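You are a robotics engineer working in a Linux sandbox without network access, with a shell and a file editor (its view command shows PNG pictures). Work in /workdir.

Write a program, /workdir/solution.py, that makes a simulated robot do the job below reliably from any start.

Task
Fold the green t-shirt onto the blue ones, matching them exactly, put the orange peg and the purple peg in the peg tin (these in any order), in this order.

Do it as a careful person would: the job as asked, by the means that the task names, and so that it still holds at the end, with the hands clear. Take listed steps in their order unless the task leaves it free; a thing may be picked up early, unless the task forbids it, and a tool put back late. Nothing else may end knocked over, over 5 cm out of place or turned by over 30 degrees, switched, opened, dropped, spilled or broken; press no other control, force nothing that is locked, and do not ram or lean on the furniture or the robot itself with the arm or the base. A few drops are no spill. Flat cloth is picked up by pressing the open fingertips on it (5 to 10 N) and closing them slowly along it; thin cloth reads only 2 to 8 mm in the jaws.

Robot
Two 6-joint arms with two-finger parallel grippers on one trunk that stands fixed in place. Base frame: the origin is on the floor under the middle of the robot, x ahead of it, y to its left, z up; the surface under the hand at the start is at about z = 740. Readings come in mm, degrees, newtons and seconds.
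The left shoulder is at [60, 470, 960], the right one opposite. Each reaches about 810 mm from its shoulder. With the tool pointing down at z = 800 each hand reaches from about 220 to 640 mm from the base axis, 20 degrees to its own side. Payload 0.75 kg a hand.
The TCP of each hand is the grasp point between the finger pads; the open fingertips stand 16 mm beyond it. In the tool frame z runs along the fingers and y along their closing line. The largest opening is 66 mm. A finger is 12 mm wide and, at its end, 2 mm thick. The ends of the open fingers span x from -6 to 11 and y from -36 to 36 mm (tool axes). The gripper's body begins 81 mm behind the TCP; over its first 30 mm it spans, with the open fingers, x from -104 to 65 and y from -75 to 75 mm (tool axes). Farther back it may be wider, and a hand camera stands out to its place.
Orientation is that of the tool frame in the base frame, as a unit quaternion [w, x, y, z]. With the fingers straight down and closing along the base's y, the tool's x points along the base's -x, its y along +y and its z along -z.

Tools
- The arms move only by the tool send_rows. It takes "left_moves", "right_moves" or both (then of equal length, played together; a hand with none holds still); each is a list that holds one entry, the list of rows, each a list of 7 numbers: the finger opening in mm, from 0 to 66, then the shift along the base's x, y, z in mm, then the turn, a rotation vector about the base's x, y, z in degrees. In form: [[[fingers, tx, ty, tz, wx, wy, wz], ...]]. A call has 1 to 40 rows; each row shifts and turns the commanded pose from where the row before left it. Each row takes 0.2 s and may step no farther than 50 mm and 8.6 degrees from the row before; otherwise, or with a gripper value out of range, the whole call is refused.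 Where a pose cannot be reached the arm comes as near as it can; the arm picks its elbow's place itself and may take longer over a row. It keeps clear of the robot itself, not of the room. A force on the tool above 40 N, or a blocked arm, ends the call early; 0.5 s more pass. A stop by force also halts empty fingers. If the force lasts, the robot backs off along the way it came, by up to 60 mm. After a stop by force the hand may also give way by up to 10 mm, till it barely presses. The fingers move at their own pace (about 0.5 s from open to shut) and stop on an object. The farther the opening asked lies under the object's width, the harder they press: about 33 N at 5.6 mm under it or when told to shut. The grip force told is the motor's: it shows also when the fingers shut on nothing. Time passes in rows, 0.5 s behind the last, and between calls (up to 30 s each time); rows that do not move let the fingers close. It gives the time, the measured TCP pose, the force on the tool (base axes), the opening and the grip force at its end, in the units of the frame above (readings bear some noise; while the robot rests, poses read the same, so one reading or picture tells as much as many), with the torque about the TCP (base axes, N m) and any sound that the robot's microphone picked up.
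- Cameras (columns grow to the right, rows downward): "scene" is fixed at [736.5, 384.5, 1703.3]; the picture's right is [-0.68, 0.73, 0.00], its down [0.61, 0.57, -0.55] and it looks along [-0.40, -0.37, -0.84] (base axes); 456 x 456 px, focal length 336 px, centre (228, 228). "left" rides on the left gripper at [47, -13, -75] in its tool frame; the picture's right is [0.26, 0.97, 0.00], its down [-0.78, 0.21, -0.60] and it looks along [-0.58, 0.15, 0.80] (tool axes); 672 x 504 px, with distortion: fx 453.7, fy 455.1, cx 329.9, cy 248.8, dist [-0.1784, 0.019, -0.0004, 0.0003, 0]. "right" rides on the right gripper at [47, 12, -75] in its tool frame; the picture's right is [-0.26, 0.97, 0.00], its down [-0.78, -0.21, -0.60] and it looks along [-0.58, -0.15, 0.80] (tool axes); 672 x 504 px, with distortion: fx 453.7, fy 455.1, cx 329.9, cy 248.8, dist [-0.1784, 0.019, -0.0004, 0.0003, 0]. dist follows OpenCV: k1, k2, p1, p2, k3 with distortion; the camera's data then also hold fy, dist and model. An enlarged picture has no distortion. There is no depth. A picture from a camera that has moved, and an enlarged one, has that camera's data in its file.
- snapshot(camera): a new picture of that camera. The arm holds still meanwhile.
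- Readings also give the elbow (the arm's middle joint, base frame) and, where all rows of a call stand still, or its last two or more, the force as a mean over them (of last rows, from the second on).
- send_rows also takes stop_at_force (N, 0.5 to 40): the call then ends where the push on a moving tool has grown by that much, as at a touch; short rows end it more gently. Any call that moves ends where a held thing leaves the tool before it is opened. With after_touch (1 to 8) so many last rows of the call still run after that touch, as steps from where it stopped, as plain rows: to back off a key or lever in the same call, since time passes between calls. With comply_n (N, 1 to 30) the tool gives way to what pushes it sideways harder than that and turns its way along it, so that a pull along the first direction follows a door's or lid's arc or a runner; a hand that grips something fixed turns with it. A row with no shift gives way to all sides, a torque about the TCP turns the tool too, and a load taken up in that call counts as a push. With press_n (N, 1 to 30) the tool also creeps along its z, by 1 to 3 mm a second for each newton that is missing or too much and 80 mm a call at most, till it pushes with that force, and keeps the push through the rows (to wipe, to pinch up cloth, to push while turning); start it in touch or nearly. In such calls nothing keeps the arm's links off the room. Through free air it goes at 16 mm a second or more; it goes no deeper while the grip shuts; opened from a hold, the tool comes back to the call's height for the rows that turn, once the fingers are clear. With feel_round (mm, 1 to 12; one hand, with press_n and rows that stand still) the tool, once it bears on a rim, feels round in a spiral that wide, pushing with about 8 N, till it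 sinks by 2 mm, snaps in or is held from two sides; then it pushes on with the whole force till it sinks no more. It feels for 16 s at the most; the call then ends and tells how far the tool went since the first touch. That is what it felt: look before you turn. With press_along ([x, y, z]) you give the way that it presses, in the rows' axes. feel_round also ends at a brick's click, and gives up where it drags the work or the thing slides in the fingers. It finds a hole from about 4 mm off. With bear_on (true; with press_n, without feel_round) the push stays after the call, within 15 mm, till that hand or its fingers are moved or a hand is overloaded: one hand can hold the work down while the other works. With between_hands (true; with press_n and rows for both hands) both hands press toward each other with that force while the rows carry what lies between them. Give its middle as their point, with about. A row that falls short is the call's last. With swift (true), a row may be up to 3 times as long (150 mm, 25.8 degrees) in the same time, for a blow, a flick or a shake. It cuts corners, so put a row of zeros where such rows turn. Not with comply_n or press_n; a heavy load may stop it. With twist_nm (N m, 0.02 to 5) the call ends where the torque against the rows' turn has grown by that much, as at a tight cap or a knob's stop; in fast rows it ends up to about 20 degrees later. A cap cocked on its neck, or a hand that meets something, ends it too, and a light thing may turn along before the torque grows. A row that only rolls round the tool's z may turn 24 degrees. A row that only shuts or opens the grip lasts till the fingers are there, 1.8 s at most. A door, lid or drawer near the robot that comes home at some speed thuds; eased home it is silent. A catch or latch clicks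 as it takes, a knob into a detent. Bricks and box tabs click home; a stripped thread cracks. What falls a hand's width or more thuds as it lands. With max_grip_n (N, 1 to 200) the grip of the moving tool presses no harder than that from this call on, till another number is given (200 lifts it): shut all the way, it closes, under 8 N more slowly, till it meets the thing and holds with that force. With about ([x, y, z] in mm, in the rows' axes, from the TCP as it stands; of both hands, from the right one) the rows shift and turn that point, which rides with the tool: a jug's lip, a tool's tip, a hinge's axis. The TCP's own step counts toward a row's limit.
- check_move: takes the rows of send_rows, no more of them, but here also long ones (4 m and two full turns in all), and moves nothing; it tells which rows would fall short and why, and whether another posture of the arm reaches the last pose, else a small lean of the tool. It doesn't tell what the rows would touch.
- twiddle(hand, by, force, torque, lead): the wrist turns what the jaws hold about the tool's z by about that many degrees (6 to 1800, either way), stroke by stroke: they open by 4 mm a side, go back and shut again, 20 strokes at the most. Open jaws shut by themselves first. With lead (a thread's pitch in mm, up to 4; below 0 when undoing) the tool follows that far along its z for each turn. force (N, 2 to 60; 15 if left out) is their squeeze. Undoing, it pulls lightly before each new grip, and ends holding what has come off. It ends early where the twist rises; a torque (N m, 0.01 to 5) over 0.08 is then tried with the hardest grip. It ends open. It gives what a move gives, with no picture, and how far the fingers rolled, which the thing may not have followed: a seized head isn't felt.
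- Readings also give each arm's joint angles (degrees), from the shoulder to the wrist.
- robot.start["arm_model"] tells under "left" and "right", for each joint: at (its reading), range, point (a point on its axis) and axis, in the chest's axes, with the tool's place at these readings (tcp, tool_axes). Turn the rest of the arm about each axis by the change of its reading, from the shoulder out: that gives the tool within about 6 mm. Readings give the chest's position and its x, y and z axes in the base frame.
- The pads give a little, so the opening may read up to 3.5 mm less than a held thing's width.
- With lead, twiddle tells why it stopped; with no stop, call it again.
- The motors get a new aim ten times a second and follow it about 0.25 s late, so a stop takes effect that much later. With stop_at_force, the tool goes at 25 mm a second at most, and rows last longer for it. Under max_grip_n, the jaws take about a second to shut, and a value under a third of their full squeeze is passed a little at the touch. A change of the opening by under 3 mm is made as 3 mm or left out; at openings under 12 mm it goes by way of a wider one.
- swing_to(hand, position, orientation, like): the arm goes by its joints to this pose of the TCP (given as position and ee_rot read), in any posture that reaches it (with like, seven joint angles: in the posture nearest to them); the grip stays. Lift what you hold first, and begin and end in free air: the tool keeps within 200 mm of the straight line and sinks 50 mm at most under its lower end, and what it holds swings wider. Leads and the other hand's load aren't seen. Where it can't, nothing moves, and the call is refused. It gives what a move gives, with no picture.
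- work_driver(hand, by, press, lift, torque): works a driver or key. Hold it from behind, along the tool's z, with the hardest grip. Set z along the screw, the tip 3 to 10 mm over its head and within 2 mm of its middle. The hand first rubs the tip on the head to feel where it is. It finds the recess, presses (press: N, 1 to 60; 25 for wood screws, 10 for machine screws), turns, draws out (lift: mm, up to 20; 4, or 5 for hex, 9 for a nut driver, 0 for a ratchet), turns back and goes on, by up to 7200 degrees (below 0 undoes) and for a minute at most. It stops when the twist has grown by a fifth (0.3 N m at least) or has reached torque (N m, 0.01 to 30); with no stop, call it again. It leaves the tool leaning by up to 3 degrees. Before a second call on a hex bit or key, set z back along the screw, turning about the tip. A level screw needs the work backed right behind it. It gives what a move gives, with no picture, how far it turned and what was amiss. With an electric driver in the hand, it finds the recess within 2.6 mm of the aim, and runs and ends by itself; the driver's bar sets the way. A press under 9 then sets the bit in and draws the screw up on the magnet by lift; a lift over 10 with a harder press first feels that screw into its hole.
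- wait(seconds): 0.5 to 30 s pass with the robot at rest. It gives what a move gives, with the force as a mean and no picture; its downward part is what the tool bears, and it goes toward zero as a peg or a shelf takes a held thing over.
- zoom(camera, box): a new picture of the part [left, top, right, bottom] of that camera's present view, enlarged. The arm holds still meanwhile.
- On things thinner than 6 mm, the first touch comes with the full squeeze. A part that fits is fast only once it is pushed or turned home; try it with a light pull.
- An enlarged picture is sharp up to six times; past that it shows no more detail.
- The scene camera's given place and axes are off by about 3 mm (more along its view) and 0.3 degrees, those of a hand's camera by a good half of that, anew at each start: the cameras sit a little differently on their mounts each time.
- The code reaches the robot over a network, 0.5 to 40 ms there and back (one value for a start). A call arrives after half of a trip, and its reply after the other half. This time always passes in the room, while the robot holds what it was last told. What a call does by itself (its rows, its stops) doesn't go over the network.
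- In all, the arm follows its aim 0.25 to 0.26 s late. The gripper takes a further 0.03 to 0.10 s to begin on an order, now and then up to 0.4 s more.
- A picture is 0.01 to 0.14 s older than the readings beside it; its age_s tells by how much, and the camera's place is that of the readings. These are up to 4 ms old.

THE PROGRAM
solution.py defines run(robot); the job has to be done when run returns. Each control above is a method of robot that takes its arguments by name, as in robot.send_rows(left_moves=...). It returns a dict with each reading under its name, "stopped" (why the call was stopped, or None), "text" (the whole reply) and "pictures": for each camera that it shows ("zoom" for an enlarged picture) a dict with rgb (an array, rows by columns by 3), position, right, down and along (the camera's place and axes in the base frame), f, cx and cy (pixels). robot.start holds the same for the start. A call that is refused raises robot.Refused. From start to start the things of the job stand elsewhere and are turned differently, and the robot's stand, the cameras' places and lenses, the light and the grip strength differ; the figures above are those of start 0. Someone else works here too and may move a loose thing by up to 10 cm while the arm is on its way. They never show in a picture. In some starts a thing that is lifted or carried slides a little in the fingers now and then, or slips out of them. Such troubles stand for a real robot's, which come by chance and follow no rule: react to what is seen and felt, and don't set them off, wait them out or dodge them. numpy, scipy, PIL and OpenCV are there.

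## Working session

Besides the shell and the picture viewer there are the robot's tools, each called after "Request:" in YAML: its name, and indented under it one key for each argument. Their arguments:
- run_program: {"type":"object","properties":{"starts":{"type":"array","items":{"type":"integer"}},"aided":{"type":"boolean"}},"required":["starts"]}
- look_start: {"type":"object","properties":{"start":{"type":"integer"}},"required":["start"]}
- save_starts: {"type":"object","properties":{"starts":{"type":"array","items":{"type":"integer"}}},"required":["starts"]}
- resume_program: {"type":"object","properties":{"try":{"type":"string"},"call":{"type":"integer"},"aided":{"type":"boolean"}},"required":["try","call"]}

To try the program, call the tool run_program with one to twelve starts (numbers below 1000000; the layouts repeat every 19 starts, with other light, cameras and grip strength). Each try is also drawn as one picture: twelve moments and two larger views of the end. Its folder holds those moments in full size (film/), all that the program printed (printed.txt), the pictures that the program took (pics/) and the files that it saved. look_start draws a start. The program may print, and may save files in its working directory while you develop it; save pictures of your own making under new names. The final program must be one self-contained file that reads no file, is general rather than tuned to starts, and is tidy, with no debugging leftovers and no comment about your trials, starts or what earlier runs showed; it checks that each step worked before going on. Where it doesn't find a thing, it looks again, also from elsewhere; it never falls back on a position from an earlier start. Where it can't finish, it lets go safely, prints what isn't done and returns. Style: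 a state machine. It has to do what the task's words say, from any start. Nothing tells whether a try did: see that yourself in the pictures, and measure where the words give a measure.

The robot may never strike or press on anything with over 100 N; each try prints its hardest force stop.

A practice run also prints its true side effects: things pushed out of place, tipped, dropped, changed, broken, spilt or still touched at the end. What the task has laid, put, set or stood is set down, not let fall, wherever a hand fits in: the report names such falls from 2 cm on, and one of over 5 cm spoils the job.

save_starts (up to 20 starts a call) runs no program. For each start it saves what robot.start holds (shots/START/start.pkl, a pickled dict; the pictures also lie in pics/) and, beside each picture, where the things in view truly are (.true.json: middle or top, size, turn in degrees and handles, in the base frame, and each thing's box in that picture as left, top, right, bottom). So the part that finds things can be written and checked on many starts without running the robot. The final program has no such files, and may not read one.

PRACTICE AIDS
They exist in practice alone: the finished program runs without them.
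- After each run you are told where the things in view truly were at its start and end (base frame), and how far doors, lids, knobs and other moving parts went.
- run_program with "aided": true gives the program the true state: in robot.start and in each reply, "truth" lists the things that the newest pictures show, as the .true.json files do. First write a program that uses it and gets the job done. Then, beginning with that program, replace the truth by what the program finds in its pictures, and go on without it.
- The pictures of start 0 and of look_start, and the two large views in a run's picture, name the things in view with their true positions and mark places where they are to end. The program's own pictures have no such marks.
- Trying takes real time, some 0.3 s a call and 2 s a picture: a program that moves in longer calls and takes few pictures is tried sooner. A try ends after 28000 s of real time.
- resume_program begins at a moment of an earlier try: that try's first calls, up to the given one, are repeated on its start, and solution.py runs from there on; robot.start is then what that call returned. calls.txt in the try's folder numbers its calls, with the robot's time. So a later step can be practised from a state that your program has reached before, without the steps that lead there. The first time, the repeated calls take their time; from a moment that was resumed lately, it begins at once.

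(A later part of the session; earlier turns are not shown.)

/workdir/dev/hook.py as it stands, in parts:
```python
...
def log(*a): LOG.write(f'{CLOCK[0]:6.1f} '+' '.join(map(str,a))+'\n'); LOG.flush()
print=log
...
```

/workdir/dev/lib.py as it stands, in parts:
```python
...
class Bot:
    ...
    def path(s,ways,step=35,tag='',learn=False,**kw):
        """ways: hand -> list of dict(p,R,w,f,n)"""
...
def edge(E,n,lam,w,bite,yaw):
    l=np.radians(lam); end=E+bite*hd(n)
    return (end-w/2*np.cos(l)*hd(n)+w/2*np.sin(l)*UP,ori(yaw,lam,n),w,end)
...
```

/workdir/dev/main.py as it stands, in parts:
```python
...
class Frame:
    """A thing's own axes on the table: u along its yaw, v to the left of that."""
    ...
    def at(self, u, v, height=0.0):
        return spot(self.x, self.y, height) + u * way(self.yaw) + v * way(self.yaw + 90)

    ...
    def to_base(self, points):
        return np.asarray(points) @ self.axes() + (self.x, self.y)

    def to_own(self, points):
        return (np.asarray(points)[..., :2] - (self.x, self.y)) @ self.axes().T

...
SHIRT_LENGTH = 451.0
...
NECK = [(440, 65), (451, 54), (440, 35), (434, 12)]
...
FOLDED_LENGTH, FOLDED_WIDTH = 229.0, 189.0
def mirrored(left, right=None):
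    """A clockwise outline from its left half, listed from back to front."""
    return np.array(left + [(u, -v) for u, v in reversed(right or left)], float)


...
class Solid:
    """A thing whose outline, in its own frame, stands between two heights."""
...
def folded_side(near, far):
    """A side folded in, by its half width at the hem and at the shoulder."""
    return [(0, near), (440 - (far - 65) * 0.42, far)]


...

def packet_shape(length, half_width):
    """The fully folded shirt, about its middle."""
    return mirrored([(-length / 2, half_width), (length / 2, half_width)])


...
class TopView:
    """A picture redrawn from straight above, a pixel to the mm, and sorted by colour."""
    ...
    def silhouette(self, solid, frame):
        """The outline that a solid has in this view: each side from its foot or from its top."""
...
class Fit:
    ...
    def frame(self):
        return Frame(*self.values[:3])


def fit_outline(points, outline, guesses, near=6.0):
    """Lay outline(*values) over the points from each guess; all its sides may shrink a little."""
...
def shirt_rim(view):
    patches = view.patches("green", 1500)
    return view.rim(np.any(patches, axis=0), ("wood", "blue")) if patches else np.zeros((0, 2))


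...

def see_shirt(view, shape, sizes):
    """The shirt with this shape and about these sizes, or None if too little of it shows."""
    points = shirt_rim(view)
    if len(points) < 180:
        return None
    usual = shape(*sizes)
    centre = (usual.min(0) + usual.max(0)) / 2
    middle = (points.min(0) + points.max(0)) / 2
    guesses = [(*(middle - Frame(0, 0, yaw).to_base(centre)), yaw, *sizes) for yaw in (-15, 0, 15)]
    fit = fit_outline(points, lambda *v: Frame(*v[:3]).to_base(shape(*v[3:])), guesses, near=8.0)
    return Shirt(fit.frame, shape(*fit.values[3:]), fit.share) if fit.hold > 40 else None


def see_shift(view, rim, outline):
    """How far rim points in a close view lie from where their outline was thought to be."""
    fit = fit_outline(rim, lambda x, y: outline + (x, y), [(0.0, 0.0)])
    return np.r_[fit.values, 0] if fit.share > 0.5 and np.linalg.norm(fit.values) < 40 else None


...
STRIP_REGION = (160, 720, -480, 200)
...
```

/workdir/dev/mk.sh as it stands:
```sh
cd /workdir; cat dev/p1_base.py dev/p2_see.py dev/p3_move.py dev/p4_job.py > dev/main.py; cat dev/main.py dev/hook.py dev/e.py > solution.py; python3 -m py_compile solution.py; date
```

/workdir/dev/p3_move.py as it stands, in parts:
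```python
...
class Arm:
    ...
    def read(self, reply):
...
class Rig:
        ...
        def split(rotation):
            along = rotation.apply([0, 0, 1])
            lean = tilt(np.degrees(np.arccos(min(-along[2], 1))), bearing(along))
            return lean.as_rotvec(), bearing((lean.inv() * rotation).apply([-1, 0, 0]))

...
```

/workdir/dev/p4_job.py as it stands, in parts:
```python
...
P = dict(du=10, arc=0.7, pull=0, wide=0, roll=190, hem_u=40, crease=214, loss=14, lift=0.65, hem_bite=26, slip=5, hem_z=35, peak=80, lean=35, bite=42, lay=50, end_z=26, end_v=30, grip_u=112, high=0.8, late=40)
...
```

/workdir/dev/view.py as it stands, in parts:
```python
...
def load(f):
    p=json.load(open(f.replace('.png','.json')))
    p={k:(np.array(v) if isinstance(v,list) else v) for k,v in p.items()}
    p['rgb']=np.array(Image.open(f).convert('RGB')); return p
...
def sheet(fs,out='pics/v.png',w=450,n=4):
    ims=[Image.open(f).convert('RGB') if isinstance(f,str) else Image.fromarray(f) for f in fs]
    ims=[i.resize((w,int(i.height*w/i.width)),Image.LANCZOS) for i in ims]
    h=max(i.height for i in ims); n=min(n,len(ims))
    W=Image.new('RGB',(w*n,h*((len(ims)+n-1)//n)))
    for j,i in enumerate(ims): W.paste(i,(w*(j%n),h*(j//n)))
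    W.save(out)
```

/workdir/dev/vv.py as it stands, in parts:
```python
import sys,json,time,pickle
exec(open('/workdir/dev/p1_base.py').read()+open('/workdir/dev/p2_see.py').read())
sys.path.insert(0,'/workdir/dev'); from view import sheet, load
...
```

View /workdir/pics/v.png

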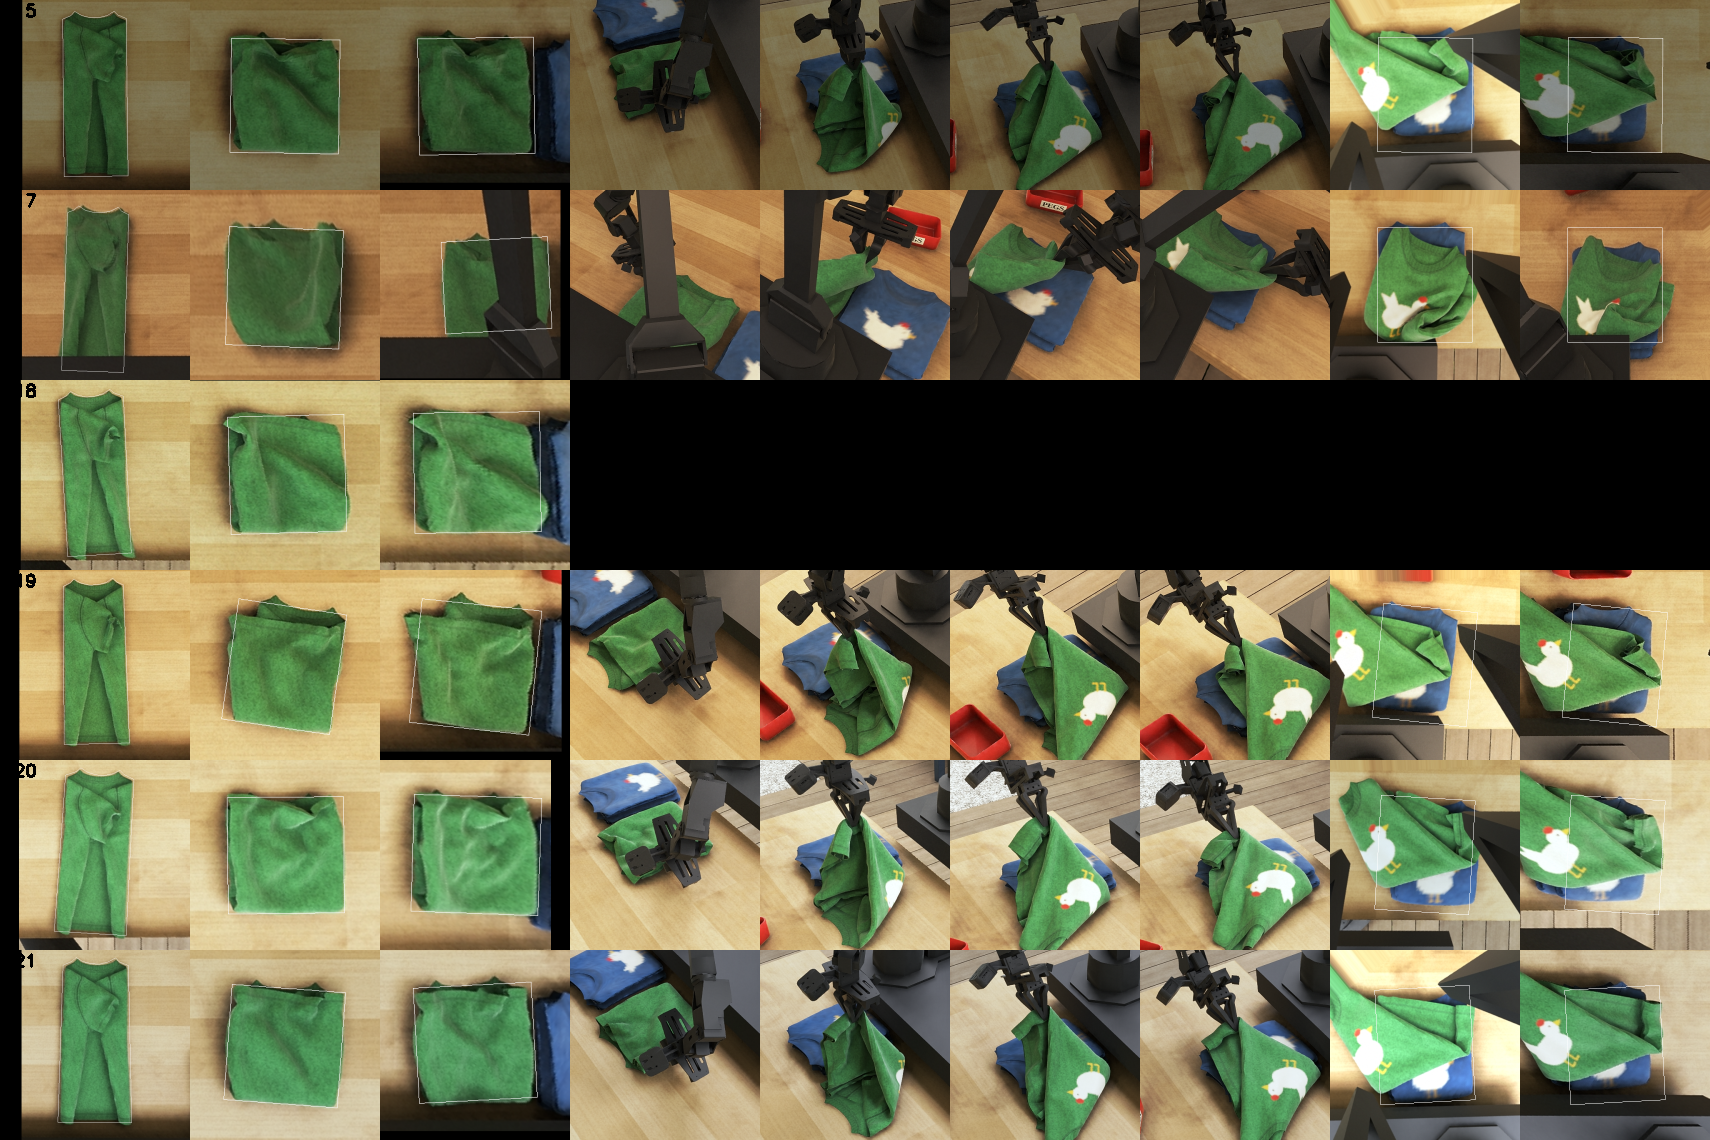

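```bash
cd /workdir; python3 dev/seq.py 025 122,123,126,127,128,129 190x9 strip packet packet:-1 grabbed over leaning laid end end:1; for k in 115 117 118 119 120 121 122 123 126 127 128 129; do echo $k; awk '/STATE STACK/{f=1} f' runs/025_start$k/log.txt | grep -E "shift|touch_down|pinch|grabbed" | cut -c1-150 | sed 's/<stack//'; done
```

```text
115
 126.9   hover<pinch r tip=[ 319. -136.  815.] e=[-3. -1. -4.] Fz=2 w=65.5 
 126.9 SEE shift [-32.   1.   0.]
 128.6   touch_down<pinch r tip=[ 320. -134.  764.] e=[-2. -0. -2.] Fz=2 w=65.5 
 130.1   touch_down<pinch r tip=[ 321. -133.  754.] e=[-1.  1.  3.] Fz=10 w=64.5 press 
 131.9   pinch r tip=[ 324. -155.  738.] e=[2. 5. 6.] Fz=4 w=5.0 
 131.9 NOTE grabbed | true hem [408, -285, 745] [417, -181, 752] neck [410, -253, 742] top 782 blue [307, -436] -89
117
 168.9   hover<pinch r tip=[ 351. -282.  817.] e=[-1.  2. -1.] Fz=3 w=66.0 
 168.9 SEE shift [-24.  -9.   0.]
 170.6   touch_down<pinch r tip=[ 354. -294.  765.] e=[ 2. -2. -1.] Fz=1 w=66.0 
 172.1   touch_down<pinch r tip=[ 354. -294.  757.] e=[ 2. -2.  2.] Fz=12 w=65.0 press 
 173.8   pinch r tip=[ 361. -314.  740.] e=[7. 5. 4.] Fz=18 w=8.5 
 173.8 NOTE grabbed | true hem [382, -437, 767] [376, -312, 746] neck [418, -381, 742] top 781 blue [308, -574] -90
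118
 119.1   hover<pinch r tip=[ 375. -173.  816.] e=[-1.  1. -3.] Fz=1 w=66.0 
 119.1 SEE shift None
 120.6   touch_down<pinch r tip=[ 377. -173.  764.] e=[ 1.  1. -2.] Fz=2 w=66.0 
 122.1   touch_down<pinch r tip=[ 377. -173.  762.] e=[0. 1. 4.] Fz=11 w=64.9 press 
 123.9   pinch r tip=[ 381. -197.  744.] e=[4. 5. 5.] Fz=2 w=0.0 
 125.2   pinch r tip=[ 379. -203.  788.] e=[ 2. -2. -1.] Fz=-2 w=25.0 
119
 152.0   hover<pinch r tip=[ 321. -234.  817.] e=[-1. -0. -2.] Fz=2 w=66.0 
 152.0 SEE shift None
 153.4   touch_down<pinch r tip=[ 320. -235.  763.] e=[-2. -2. -2.] Fz=3 w=66.0 
 155.0   touch_down<pinch r tip=[ 320. -235.  761.] e=[-2. -1.  2.] Fz=12 w=64.8 press 
 156.7   pinch r tip=[ 323. -257.  743.] e=[4. 3. 3.] Fz=12 w=5.3 
 156.7 NOTE grabbed | true hem [382, -398, 766] [409, -235, 744] neck [418, -362, 742] top 791 blue [299, -535] -96
120
 170.7   hover<pinch r tip=[ 391. -248.  815.] e=[-2. -0. -4.] Fz=2 w=65.5 
 170.7 SEE shift [-36.  -6.   0.]
 172.3   touch_down<pinch r tip=[ 394. -254.  766.] e=[2. 1. 0.] Fz=1 w=65.5 
 173.8   touch_down<pinch r tip=[ 393. -255.  756.] e=[ 1. -0.  4.] Fz=13 w=64.5 press 
 175.6   pinch r tip=[ 396. -276.  740.] e=[4. 6. 6.] Fz=17 w=6.2 
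 175.6 NOTE grabbed | true hem [476, -421, 759] [476, -302, 746] neck [473, -357, 742] top 783 blue [345, -565] -92
121
 108.4   hover<pinch r tip=[320. -81. 815.] e=[-3.  1. -4.] Fz=2 w=66.0 
 108.4 SEE shift [-33.  -4.   0.]
 110.0   touch_down<pinch r tip=[322. -86. 764.] e=[-0. -2. -2.] Fz=1 w=66.0 
 111.7   touch_down<pinch r tip=[323. -85. 760.] e=[-0. -1.  4.] Fz=9 w=64.2 press 
 114.0   pinch r tip=[ 329. -106.  746.] e=[5. 5. 8.] Fz=4 w=4.4 
 114.0 NOTE grabbed | true hem [407, -231, 758] [401, -98, 757] neck [406, -175, 742] top 779 blue [299, -388] -86
122
 111.9   hover<pinch r tip=[ 340. -146.  815.] e=[-1. -2. -4.] Fz=2 w=65.9 
 111.9 SEE shift [  2. -12.   0.]
 113.5   touch_down<pinch r tip=[ 342. -161.  763.] e=[ 1. -4. -3.] Fz=2 w=65.9 
 115.0   touch_down<pinch r tip=[ 342. -160.  761.] e=[ 1. -3.  4.] Fz=11 w=65.0 press 
 116.8   pinch r tip=[ 346. -180.  749.] e=[ 5.  4. 11.] Fz=6 w=6.7 
 116.8 NOTE grabbed | true hem [421, -310, 764] [433, -172, 744] neck [426, -245, 742] top 779 blue [304, -436] -93
123
 123.2   hover<pinch r tip=[ 380. -200.  816.] e=[ 0.  0. -3.] Fz=2 w=66.0 
 123.2 SEE shift [-4.  4.  0.]
 124.8   touch_down<pinch r tip=[ 384. -193.  767.] e=[4. 4. 1.] Fz=2 w=66.0 
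 126.4   touch_down<pinch r tip=[ 384. -192.  760.] e=[5. 5. 4.] Fz=11 w=64.2 press 
 128.1   pinch r tip=[ 382. -218.  746.] e=[5. 6. 8.] Fz=7 w=7.8 
 128.1 NOTE grabbed | true hem [444, -368, 760] [431, -243, 749] neck [463, -299, 742] top 785 blue [343, -493] -91
126
 148.4   hover<pinch r tip=[308. -92. 817.] e=[-1. -1. -2.] Fz=1 w=65.6 
 148.4 SEE shift [-25. -19.   0.]
 150.0   touch_down<pinch r tip=[ 311. -108.  764.] e=[ 2.  0. -1.] Fz=1 w=65.6 
 151.5   touch_down<pinch r tip=[ 311. -108.  760.] e=[2. 1. 4.] Fz=11 w=64.6 press 
 153.3   pinch r tip=[ 314. -128.  745.] e=[4. 7. 8.] Fz=6 w=7.4 
 153.3 NOTE grabbed | true hem [401, -243, 757] [394, -132, 760] neck [405, -187, 742] top 782 blue [295, -390] -89
127
 192.3   hover<pinch r tip=[ 359. -269.  817.] e=[-2.  0. -2.] Fz=2 w=66.0 
 192.3 SEE shift [ 3. -1.  0.]
 193.9   touch_down<pinch r tip=[ 360. -272.  763.] e=[-2. -2. -3.] Fz=2 w=66.0 
 195.5   touch_down<pinch r tip=[ 360. -271.  761.] e=[-1. -1.  2.] Fz=9 w=65.1 press 
 197.2   pinch r tip=[ 366. -292.  746.] e=[5. 5. 6.] Fz=19 w=7.8 
 197.2 NOTE grabbed | true hem [449, -447, 755] [444, -298, 757] neck [451, -364, 742] top 776 blue [358, -564] -89
128
 164.3   hover<pinch r tip=[ 299. -225.  817.] e=[-2.  1. -2.] Fz=2 w=66.0 
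 164.3 SEE shift [-5. -7.  0.]
 165.9   touch_down<pinch r tip=[ 302. -234.  763.] e=[ 1. -2. -3.] Fz=2 w=66.0 
 167.4   touch_down<pinch r tip=[ 302. -234.  762.] e=[ 1. -2.  2.] Fz=10 w=64.8 press 
 169.1   pinch r tip=[ 308. -253.  748.] e=[5. 6. 6.] Fz=23 w=7.4 
 169.1 NOTE grabbed | true hem [412, -387, 759] [388, -255, 758] neck [418, -297, 742] top 778 blue [305, -519] -84
129
 146.3   hover<pinch r tip=[ 331. -216.  815.] e=[-1.  1. -4.] Fz=2 w=66.0 
 146.3 SEE shift [-29.  17.   0.]
 148.0   touch_down<pinch r tip=[ 339. -197.  766.] e=[ 6.  4. -0.] Fz=1 w=66.0 
 149.5   touch_down<pinch r tip=[ 339. -196.  755.] e=[6. 5. 3.] Fz=11 w=65.0 press 
 151.2   pinch r tip=[ 337. -224.  738.] e=[5. 5. 5.] Fz=9 w=5.2 
 151.2 NOTE grabbed | true hem [416, -366, 747] [416, -236, 749] neck [416, -324, 742] top 774 blue [295, -513] -93
```

View /workdir/pics/v.png

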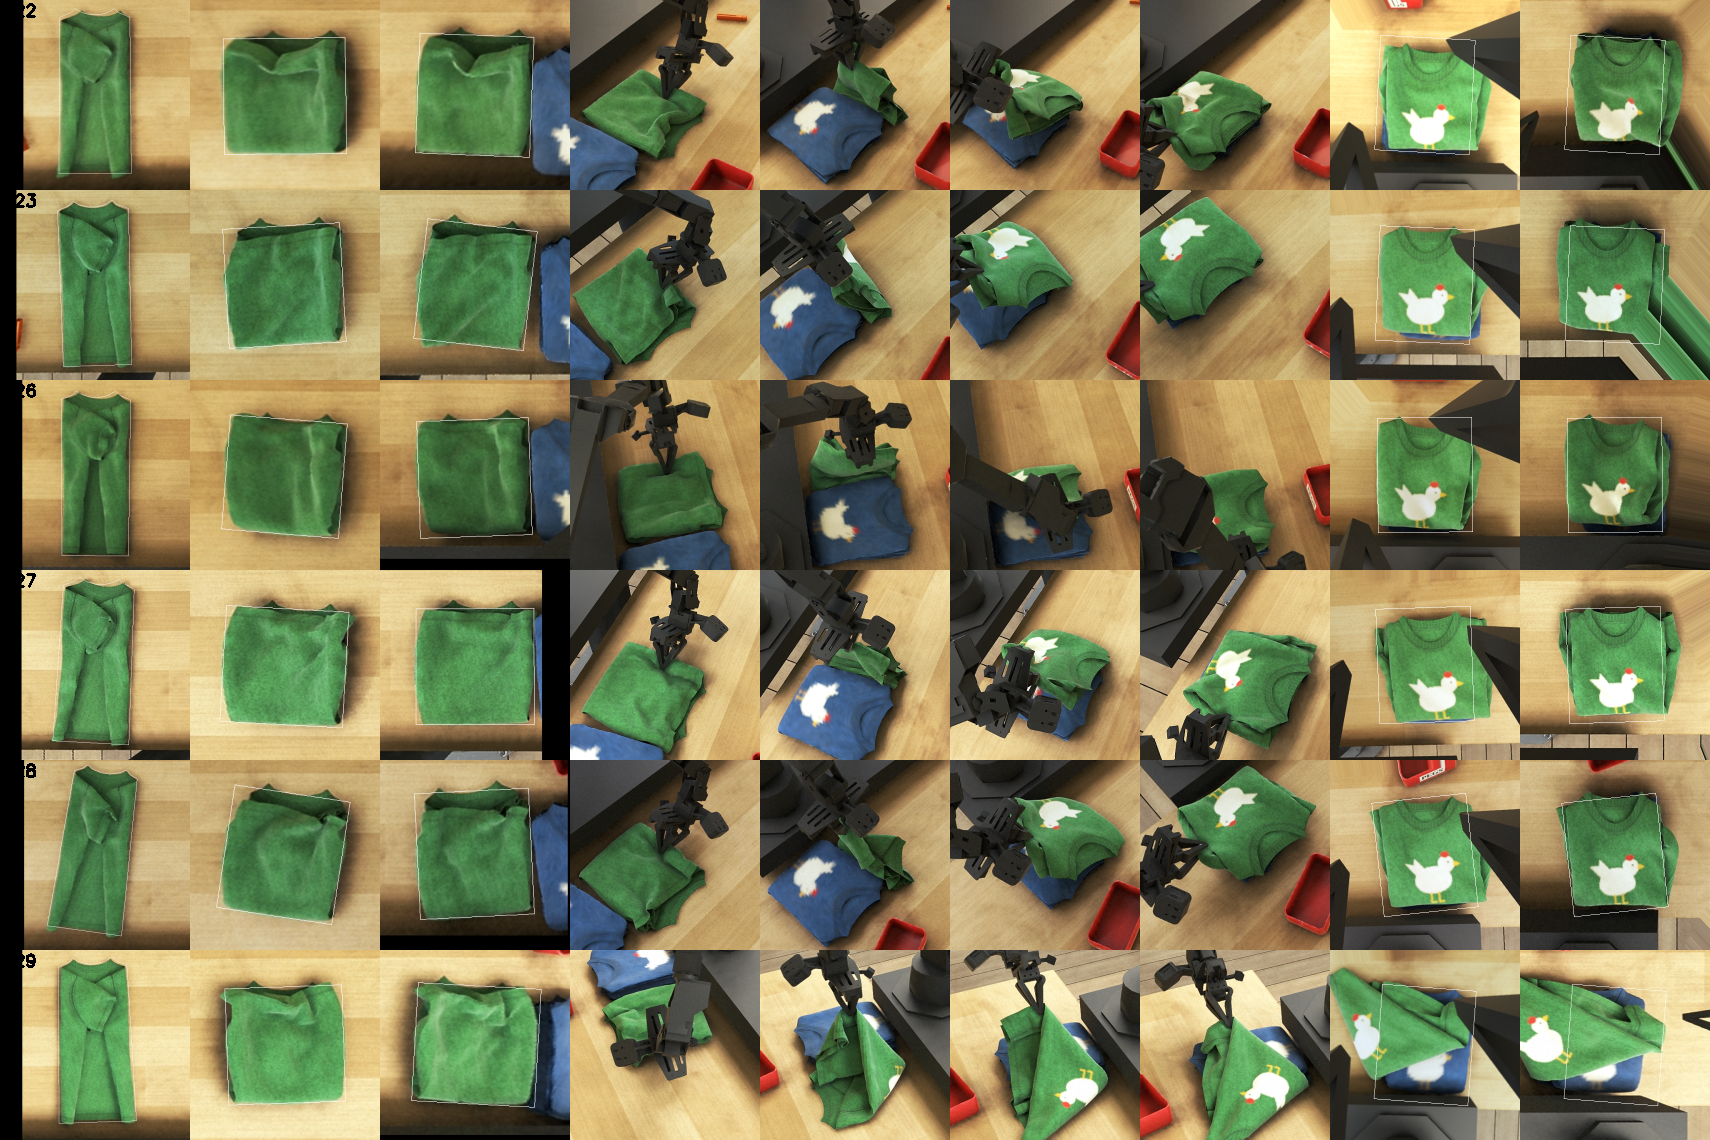

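```bash
cd /workdir; cat > dev/sep.py <<'E'
"""python3 dev/sep.py RUN keys: true gap between the hem corners at each stage"""
import sys,glob,re,ast,numpy as np
for d in sorted(glob.glob(f'/workdir/runs/{sys.argv[1]}_*'),key=lambda d:int(re.search(r'start(\d+)',d).group(1))):
    L=open(d+'/log.txt').read().split('\n'); P=ast.literal_eval(L[0][7:]); out=[]
    for name in ('SEE strip','SEE packet','SEE end'):
        for l in L:
            m=re.search(r'true hem (\[.*?\]) (\[.*?\]) neck (\[.*?\]) top (\d+)',l)
            if name in l and m:
                a,b,n=[np.array(ast.literal_eval(m.group(i))) for i in (1,2,3)]
                out.append(f"{name[4:]} sep {np.linalg.norm((a-b)[:2]):.0f} dx {a[0]-n[0]:.0f},{b[0]-n[0]:.0f} dy {a[1]-n[1]:.0f},{b[1]-n[1]:.0f} top {m.group(4)}"); break
    print(d.split('start')[1],[P[k] for k in sys.argv[2:]],' | '.join(out))
E
python3 dev/sep.py 025 arc pull du; grep -E "SEE|NOTE|STATE|END" runs/025_start117/log.txt | tail -22 | cut -c1-190; python3 -c "
import json;print(json.load(open('/workdir/runs/025_start117/pics/000_scene.json')))" 2>/dev/null | cut -c1-300; ls runs/025_start117/pics | head -3
```

```text
115 [0.6, 0, 10] strip sep 100 dx -429,-419 dy -41,59 top 766 | packet sep 104 dx -2,7 dy -33,71 top 783 | end sep 151 dx 2,-34 dy -32,-179 top 824
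117 [0.5, 0, 10] strip sep 149 dx -424,-413 dy -54,95 top 769 | packet sep 131 dx -37,-41 dy -54,77 top 782 | end sep 152 dx -7,-68 dy 61,-78 top 855
118 [0.4, 0, 10] strip sep 150 dx -415,-424 dy -98,52 top 768 | packet sep 120 dx -13,18 dy -45,71 top 805
119 [0.6, -12, 10] strip sep 158 dx -422,-422 dy -83,75 top 768 | packet sep 135 dx -37,-20 dy -36,98 top 792 | end sep 124 dx -32,-96 dy -82,-188 top 820
120 [0.5, -12, 10] strip sep 165 dx -428,-415 dy -53,111 top 768 | packet sep 121 dx 5,0 dy -63,58 top 783 | end sep 151 dx 22,-31 dy -112,-253 top 815
121 [0.55, 0, 0] strip sep 164 dx -424,-426 dy -80,84 top 768 | packet sep 135 dx -6,4 dy -56,79 top 779 | end sep 190 dx 14,-10 dy -80,-268 top 814
122 [0.6, 0, 10] strip sep 157 dx -423,-425 dy -69,88 top 767 | packet sep 135 dx -2,6 dy -63,72 top 781 | end sep 147 dx 7,5 dy 66,-81 top 831
123 [0.5, 0, 10] strip sep 142 dx -423,-424 dy -91,51 top 766 | packet sep 134 dx -9,-40 dy -74,56 top 789 | end sep 148 dx -4,-38 dy 69,-75 top 820
126 [0.4, 0, 10] strip sep 123 dx -420,-418 dy -53,70 top 767 | packet sep 115 dx -8,-2 dy -56,59 top 786 | end sep 115 dx -1,-13 dy 49,-65 top 832
127 [0.6, -12, 10] strip sep 167 dx -428,-413 dy -48,118 top 766 | packet sep 158 dx -6,-4 dy -83,75 top 779 | end sep 226 dx -6,-8 dy 126,-100 top 815
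128 [0.5, -12, 10] strip sep 171 dx -430,-414 dy -31,139 top 770 | packet sep 138 dx -25,-18 dy -83,55 top 783 | end sep 167 dx -11,-38 dy 98,-67 top 820
129 [0.55, 0, 0] strip sep 160 dx -426,-426 dy -83,77 top 766 | packet sep 137 dx 5,-5 dy -44,93 top 782 | end sep 173 dx 6,-42 dy -57,-223 top 821
 101.0 SEE shift [ 8. 12.  0.]
 111.8 NOTE rising | true hem [345, -44, 893] [351, 54, 877] neck [625, -13, 742] top 900 blue [308, -574] -90
 114.5 NOTE falling | true hem [525, -48, 861] [526, 48, 844] neck [625, -13, 742] top 872 blue [308, -574] -90
 117.0 NOTE halved | true hem [583, -56, 774] [584, 52, 763] neck [625, -13, 742] top 787 blue [308, -574] -90
 119.7 STATE BRING_ALONGSIDE call 78
 127.9 SEE blue scene (304,-574,-0.2) | true [308.0, -574.0, 771.0] -90.0
 131.9 SEE packet (503,7,-2.1) [102. 106. 102.] share 0.93 | true hem [587, -67, 767] [583, 64, 766] neck [624, -13, 742] top 782
 148.4 STATE BRING_ALONGSIDE call 87
 152.3 SEE packet (330,-374,3.7) [ 93. 101.  93.] share 0.95 | true hem [410, -437, 767] [393, -309, 766] neck [442, -379, 742] top 782
 161.1 STATE BRING_ALONGSIDE call 94
 164.3 SEE packet (326,-365,2.9) [95. 82. 95.] share 0.95 | true hem [382, -433, 767] [371, -306, 766] neck [417, -377, 742] top 782
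 164.3 STATE STACK call 96
 168.9 SEE shift [-24.  -9.   0.]
 173.8 NOTE grabbed | true hem [382, -437, 767] [376, -312, 746] neck [418, -381, 742] top 781 blue [308, -574] -90
 177.7 NOTE over | true hem [374, -464, 775] [320, -488, 867] neck [381, -491, 798] top 901 blue [308, -574] -90
 180.0 NOTE leaning | true hem [361, -491, 789] [305, -590, 855] neck [368, -544, 806] top 888 blue [308, -574] -90
 181.9 NOTE laid | true hem [362, -528, 787] [303, -652, 807] neck [367, -590, 783] top 861 blue [308, -574] -90
 184.6 STATE SQUARE_UP call 110
 190.6 SEE end (296,-571,-19.3) [102.  94. 102.] share 0.78 | true hem [362, -528, 787] [301, -667, 787] neck [369, -589, 783] top 855
 190.6    END centre on pile [-8.  3.] yaw -19.1 extent [-126. -113.] [119. 122.] blue [308, -574] -90
 198.1 SEE end (259,-573,-17.7) [102. 104. 102.] share 0.84 | true hem [362, -528, 787] [301, -668, 787] neck [369, -589, 783] top 855
 198.1    END centre on pile [-45.   1.] yaw -17.5 extent [ -98. -118.] [ 97. 114.] blue [308, -574] -90
{'position': [-314.0, -625.7, 1511.8], 'right': [0.6242, -0.7813, 0.0], 'down': [-0.4531, -0.362, -0.8146], 'along': [0.6365, 0.5085, -0.58], 'f': 335.8, 'cx': 228.0, 'cy': 228.0, 'age_s': 0.047}
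000_left.json
000_left.png
000_right.json
```

```bash
cd /workdir; cat dev/view.py | head -34; ls runs/025_start117/pics | grep png | tail -22 | tr '\n' ' '; ls runs/025_start117/top*; python3 dev/seq.py 025 115,117,118,119,120,121,122,123,126,127,128,129 230x6 shift:-1
```

```text
import numpy as np, cv2, json, glob, sys, pickle
from PIL import Image
def load(f):
    p=json.load(open(f.replace('.png','.json')))
    p={k:(np.array(v) if isinstance(v,list) else v) for k,v in p.items()}
    p['rgb']=np.array(Image.open(f).convert('RGB')); return p
def proj(p,X):
    d=np.asarray(X,float)-p['position']
    z=d@p['along']; x=d@p['right']/z; y=d@p['down']/z
    if p.get('dist') is not None:
        k1,k2,p1,p2,k3=p['dist']; r2=x*x+y*y; g=1+k1*r2+k2*r2**2+k3*r2**3
        x,y=x*g+2*p1*x*y+p2*(r2+2*x*x),y*g+p1*(r2+2*y*y)+2*p2*x*y
    return np.stack([p['cx']+p['f']*x,p['cy']+p.get('fy',p['f'])*y],-1)
def ray(p,uv,z):
    d=p['along']+p['right']*(uv[0]-p['cx'])/p['f']+p['down']*(uv[1]-p['cy'])/p.get('fy',p['f'])
    return p['position']+d*(z-p['position'][2])/d[2]
def top(p,x0,x1,y0,y1,z=743,s=1.5,grid=50):
    xs=np.arange(x1,x0,-1/s); ys=np.arange(y1,y0,-1/s)
    X=np.stack(np.meshgrid(xs,ys,indexing='ij'),-1); X=np.concatenate([X,np.full(X.shape[:2]+(1,),z)],-1)
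    uv=(proj(p,X)-0.5).astype(np.float32)
    im=cv2.remap(p['rgb'],uv[...,0],uv[...,1],cv2.INTER_CUBIC)
    if grid:
        for x in range(int(np.ceil(x0/grid))*grid,int(x1),grid):
            r=int((x1-x)*s); im[r,::4]=255; cv2.putText(im,str(x),(0,r),0,0.4,(0,0,0),1)
        for y in range(int(np.ceil(y0/grid))*grid,int(y1),grid):
            c=min(int((y1-y)*s),im.shape[1]-1); im[::4,c]=255; cv2.putText(im,str(y),(c,12),0,0.4,(0,0,0),1)
    return im
def sheet(fs,out='pics/v.png',w=450,n=4):
    ims=[Image.open(f).convert('RGB') if isinstance(f,str) else Image.fromarray(f) for f in fs]
    ims=[i.resize((w,int(i.height*w/i.width)),Image.LANCZOS) for i in ims]
    h=max(i.height for i in ims); n=min(n,len(ims))
    W=Image.new('RGB',(w*n,h*((len(ims)+n-1)//n)))
    for j,i in enumerate(ims): W.paste(i,(w*(j%n),h*(j//n)))
    W.save(out)
044_zoom.png 045_zoom.png 048_right.png 058_zoom.png 061_left.png 070_zoom.png 074_right.png 083_left.png 090_zoom.png 093_zoom.png 095_zoom.png 099_zoom.png 101_zoom.png 110_zoom.png 119_zoom.png 122_right.png 127_zoom.png 129_zoom.png 131_zoom.png 133_zoom.png 137_right.png 140_zoom.png runs/025_start117/top_01_open.png
runs/025_start117/top_02_purple.png
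runs/025_start117/top_03_purple.png
runs/025_start117/top_04_purple.png
runs/025_start117/top_05_purple.png
runs/025_start117/top_06_purple.png
runs/025_start117/top_07_open.png
runs/025_start117/top_08_open.png
runs/025_start117/top_09_shift.png
runs/025_start117/top_10_one_side.png
runs/025_start117/top_11_shift.png
runs/025_start117/top_12_strip.png
runs/025_start117/top_13_shift.png
runs/025_start117/top_14_shift.png
runs/025_start117/top_15_rising.png
runs/025_start117/top_16_falling.png
runs/025_start117/top_17_halved.png
runs/025_start117/top_18_blue.png
runs/025_start117/top_19_packet.png
runs/025_start117/top_20_packet.png
runs/025_start117/top_21_packet.png
runs/025_start117/top_22_shift.png
runs/025_start117/top_23_grabbed.png
runs/025_start117/top_24_over.png
runs/025_start117/top_25_leaning.png
runs/025_start117/top_26_laid.png
runs/025_start117/top_27_end.png
runs/025_start117/top_28_end.png
```

View /workdir/pics/v.png

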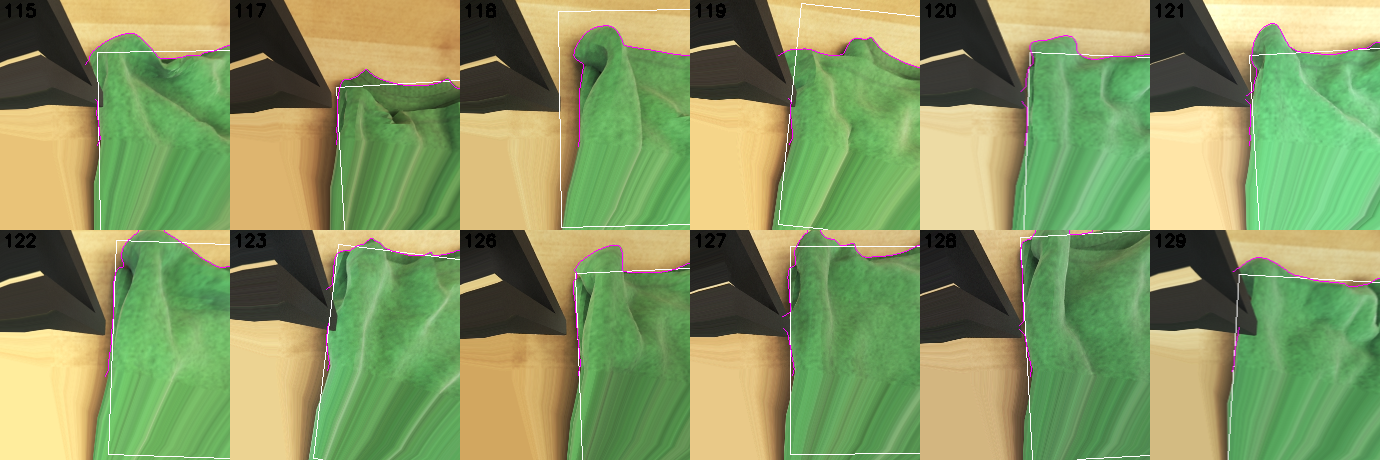

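```bash
cd /workdir; cat > /tmp/pk.py <<'E'
import sys,glob,re,ast; sys.path.insert(0,'/workdir/dev')
from view import load,sheet
from main import *
np.set_printoptions(precision=0,suppress=True)
ims=[]
for d in sorted(glob.glob('/workdir/runs/025_*')):
    fs=sorted(glob.glob(d+'/pics/*.png')); 
    k=-2 if d.endswith('118') else -8
    L=open(d+'/log.txt').read().split('\n')
    l=[x for x in L if 'SEE packet' in x][-1]; neck=np.array(ast.literal_eval(re.search(r'neck (\[.*?\])',l).group(1)))
    b=[x for x in L if 'SEE blue' in x][-1]; m=re.search(r'\((.*?),(.*?),.*true \[(.*?), (.*?),',b); be=np.array([float(m.group(1))-float(m.group(3)),float(m.group(2))-float(m.group(4))])
    p=load(fs[k]); v=TopView(p,STRIP_REGION,18); pts=shirt_rim(v)
    s=see_shirt(v,packet_shape,[229,94.5]); out=f"{d[-3:]} eye {p['position']} pile err {be} flat c-neck {s.frame.at(0,0)[:2]-neck[:2]} L{2*s.shape[1,0]:.0f} W{2*s.shape[0,1]:.0f}"
    for lo,hi in ((6,30),):
        g=[(s.frame.x,s.frame.y,s.frame.yaw,229,94.5)]
        f=fit_outline(pts,lambda *a:v.silhouette(Solid(packet_shape(*a[3:]),lo,hi),Frame(*a[:3])),g,near=8)
        out+=f" | solid rel {f.values[:2]-neck[:2]-be} yaw {f.values[2]:.0f} L{f.values[3]:.0f} W{2*f.values[4]:.0f} {f.share:.2f}"
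    print(out)
    im=v.rgb.copy(); q=np.int32(pts-v.corner); im[q[:,0],q[:,1]]=(255,0,255)
    cv2.polylines(im,[np.int32((f.frame.to_base(packet_shape(*f.values[3:]))-v.corner)[:,::-1])],True,(255,255,255),1)
    cv2.circle(im,tuple(int(x) for x in (neck[:2]+be-v.corner)[::-1]),4,(255,0,0),-1)
    c=np.int32(f.values[:2]-v.corner); im=np.pad(im,((160,160),(160,160),(0,0)))[c[0]:c[0]+320,c[1]:c[1]+320]; ims.append(im[::-1,::-1].copy())
sheet(ims,'/workdir/pics/v.png',w=290,n=6)
E
python3 /tmp/pk.py
```

```text
115 eye [ 611. 1026. 2018.] pile err [ 0. 11.] flat c-neck [-94.  24.] L207 W207 | solid rel [-104.   14.] yaw 1 L224 W183 0.95
117 eye [-314. -626. 1512.] pile err [-4.  0.] flat c-neck [-91.  12.] L165 W190 | solid rel [-122.    8.] yaw 3 L212 W183 0.98
118 eye [ 790.  693. 1436.] pile err [10. 12.] flat c-neck [-78.  -8.] L215 W226 | solid rel [-87. -18.] yaw 1 L200 W192 0.85
119 eye [ 682.  383. 1720.] pile err [-4.  0.] flat c-neck [-106.   36.] L223 W215 | solid rel [-101.   37.] yaw -6 L214 W195 0.70
120 eye [ 766.  492. 1468.] pile err [10. 16.] flat c-neck [-90.   9.] L210 W228 | solid rel [-98.  -5.] yaw -2 L193 W194 0.96
121 eye [ 720.  472. 1604.] pile err [6. 8.] flat c-neck [-87.   0.] L205 W211 | solid rel [-108.   -7.] yaw 3 L222 W189 0.94
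122 eye [ 726. -736. 1350.] pile err [7. 3.] flat c-neck [-93.  13.] L214 W204 | solid rel [-98.   8.] yaw -2 L196 W182 0.97
123 eye [ 838. -477. 1618.] pile err [3. 8.] flat c-neck [-98.  11.] L215 W197 | solid rel [-99.   2.] yaw -7 L200 W192 0.84
126 eye [ 184. -914. 1906.] pile err [ 9. 12.] flat c-neck [-100.    8.] L210 W201 | solid rel [-110.   -5.] yaw 2 L205 W184 0.89
127 eye [ 652. -768. 1593.] pile err [5. 1.] flat c-neck [-98.   3.] L208 W212 | solid rel [-101.    0.] yaw 0 L196 W197 0.91
128 eye [ 760. -630. 1620.] pile err [-9.  1.] flat c-neck [-111.  -17.] L225 W204 | solid rel [-100.  -19.] yaw 3 L210 W191 0.85
129 eye [ 576.  491. 1544.] pile err [4. 1.] flat c-neck [-94.   9.] L211 W221 | solid rel [-96.   9.] yaw -3 L204 W195 0.96
```

View /workdir/pics/v.png

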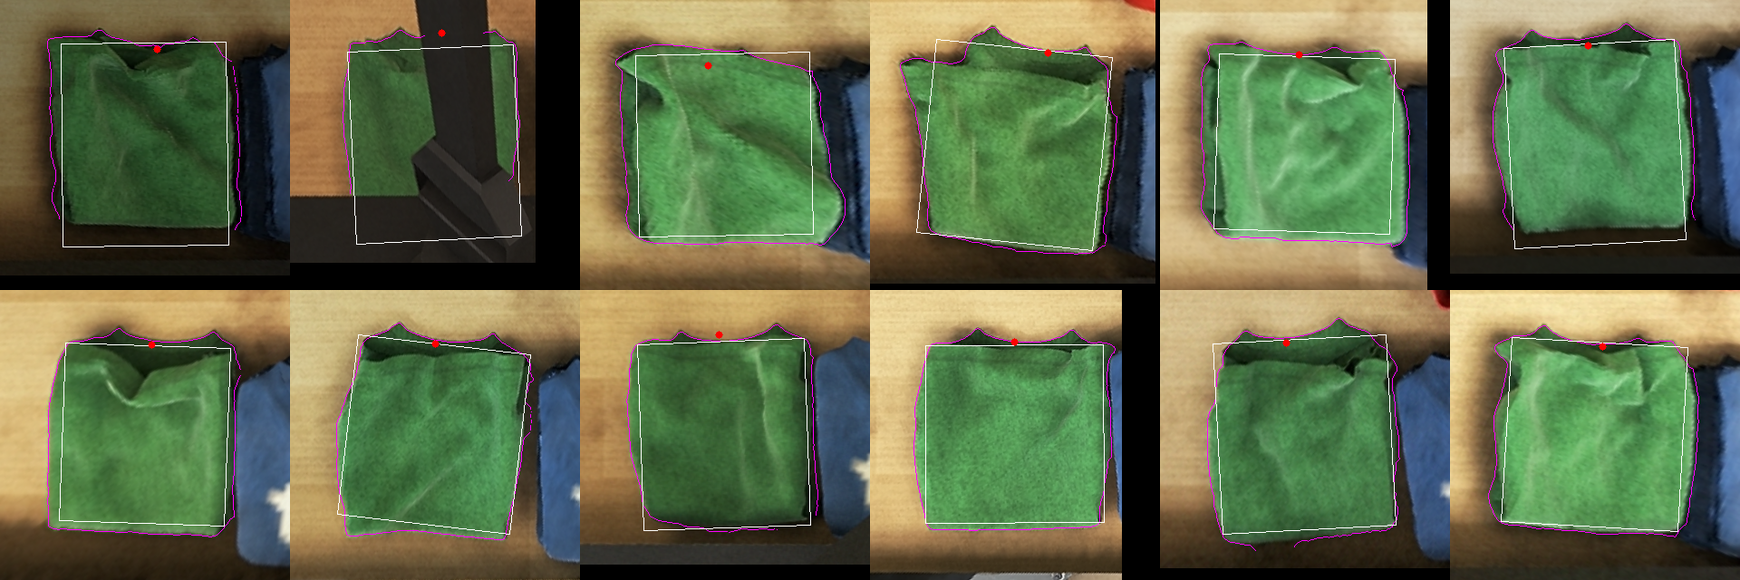

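```bash
cd /workdir
python3 - <<'E'
p='/workdir/dev/p2_see.py'; s=open(p).read()
s=s.replace('''def packet_shape(length, half_width):
    """The fully folded shirt, about its middle."""
    return mirrored([(-length / 2, half_width), (length / 2, half_width)])
''','''def packet_shape(half_width):
    """The fully folded shirt, about its middle."""
    collar = [(u - SHIRT_LENGTH + FOLDED_LENGTH / 2, v)
              for u, v in folded_side(0, half_width)[1:] + NECK]
    return mirrored([(-FOLDED_LENGTH / 2, half_width)] + collar)
''')
s=s.replace('''def see_shirt(view, shape, sizes):
    """The shirt with this shape and about these sizes, or None if too little of it shows."""''','''def see_shirt(view, shape, sizes, heights):
    """The shirt with this shape and about these sizes, or None if too little of it shows."""''')
s=s.replace('''    fit = fit_outline(points, lambda *v: Frame(*v[:3]).to_base(shape(*v[3:])), guesses, near=8.0)
''','''    fit = fit_outline(points, lambda *v: view.silhouette(Solid(shape(*v[3:]), *heights), Frame(*v[:3])),
                      guesses, near=8.0)
''')
s=s.replace('''def see_shift(view, rim, outline):''','''def see_edge(view, edge, inward):
    """How far inward of the point edge the shirt's rim runs in a close view, or None."""
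    depth, along = Frame(*edge[:2], inward).to_own(shirt_rim(view)).T
    near = (np.abs(along) < 40) & (np.abs(depth) < 45)
    return float(np.median(depth[near])) if near.sum() > 15 else None


def see_shift(view, rim, outline):''')
open(p,'w').write(s)
E
cat > /tmp/pk.py <<'E'
import sys,glob,re,ast; sys.path.insert(0,'/workdir/dev')
from view import load,sheet
from main import *
np.set_printoptions(precision=0,suppress=True)
ims=[]
for d in sorted(glob.glob('/workdir/runs/025_*')):
    fs=sorted(glob.glob(d+'/pics/*.png')); 
    k=-2 if d.endswith('118') else -8
    L=open(d+'/log.txt').read().split('\n')
    l=[x for x in L if 'SEE packet' in x][-1]; neck=np.array(ast.literal_eval(re.search(r'neck (\[.*?\])',l).group(1)))
    b=[x for x in L if 'SEE blue' in x][-1]; m=re.search(r'\((.*?),(.*?),.*true \[(.*?), (.*?),',b); be=np.array([float(m.group(1))-float(m.group(3)),float(m.group(2))-float(m.group(4))])
    p=load(fs[k]); v=TopView(p,STRIP_REGION,18); out=d[-3:]
    for hs in ((6,16),(6,24),(8,32)):
        s=see_shirt(v,packet_shape,[94.5],hs)
        out+=f" | neck err {s.frame.at(97.5,0)[:2]-neck[:2]-be} yaw {s.frame.yaw:.0f} W{2*s.shape[0,1]:.0f} {s.share:.2f}"
    print(out)
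E
sh dev/mk.sh; python3 /tmp/pk.py
```

```text
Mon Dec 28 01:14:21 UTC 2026
115 | neck err [4. 8.] yaw 0 W200 0.91 | neck err [ 3. 12.] yaw 1 W191 0.90 | neck err [ 3. 18.] yaw 1 W183 0.90
117 | neck err [-4. 14.] yaw 1 W190 0.96 | neck err [-11.  12.] yaw 1 W188 0.96 | neck err [-18.  10.] yaw 1 W185 0.96
118 | neck err [ 13. -26.] yaw 1 W216 0.85 | neck err [ 16. -19.] yaw 2 W209 0.85 | neck err [ 20. -11.] yaw 2 W204 0.79
119 | neck err [-2. 20.] yaw -6 W207 0.68 | neck err [-0. 23.] yaw -6 W204 0.68 | neck err [ 2. 27.] yaw -6 W201 0.68
120 | neck err [  1. -16.] yaw -1 W226 0.86 | neck err [  4. -11.] yaw -1 W221 0.86 | neck err [ 7. -5.] yaw -2 W218 0.87
121 | neck err [ 0. -3.] yaw 4 W204 0.95 | neck err [ 1. -1.] yaw 4 W198 0.97 | neck err [2. 1.] yaw 4 W193 0.99
122 | neck err [ 1. 10.] yaw -3 W202 0.95 | neck err [4. 6.] yaw -3 W201 0.96 | neck err [8. 1.] yaw -3 W201 0.95
123 | neck err [-1. -8.] yaw -7 W203 0.89 | neck err [ 2. -8.] yaw -6 W206 0.88 | neck err [  5. -10.] yaw -6 W209 0.88
126 | neck err [-4.  3.] yaw 2 W200 0.91 | neck err [-5. -1.] yaw 2 W196 0.91 | neck err [-6. -4.] yaw 2 W192 0.89
127 | neck err [1. 4.] yaw -0 W214 0.94 | neck err [3. 2.] yaw 0 W214 0.95 | neck err [ 5. -1.] yaw 0 W213 0.94
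128 | neck err [-3. -6.] yaw 5 W199 0.90 | neck err [ 0. -8.] yaw 5 W199 0.90 | neck err [ 3. -9.] yaw 5 W199 0.90
129 | neck err [ 4. -6.] yaw -4 W217 0.95 | neck err [ 6. -1.] yaw -4 W211 0.94 | neck err [7. 5.] yaw -4 W208 0.94
```

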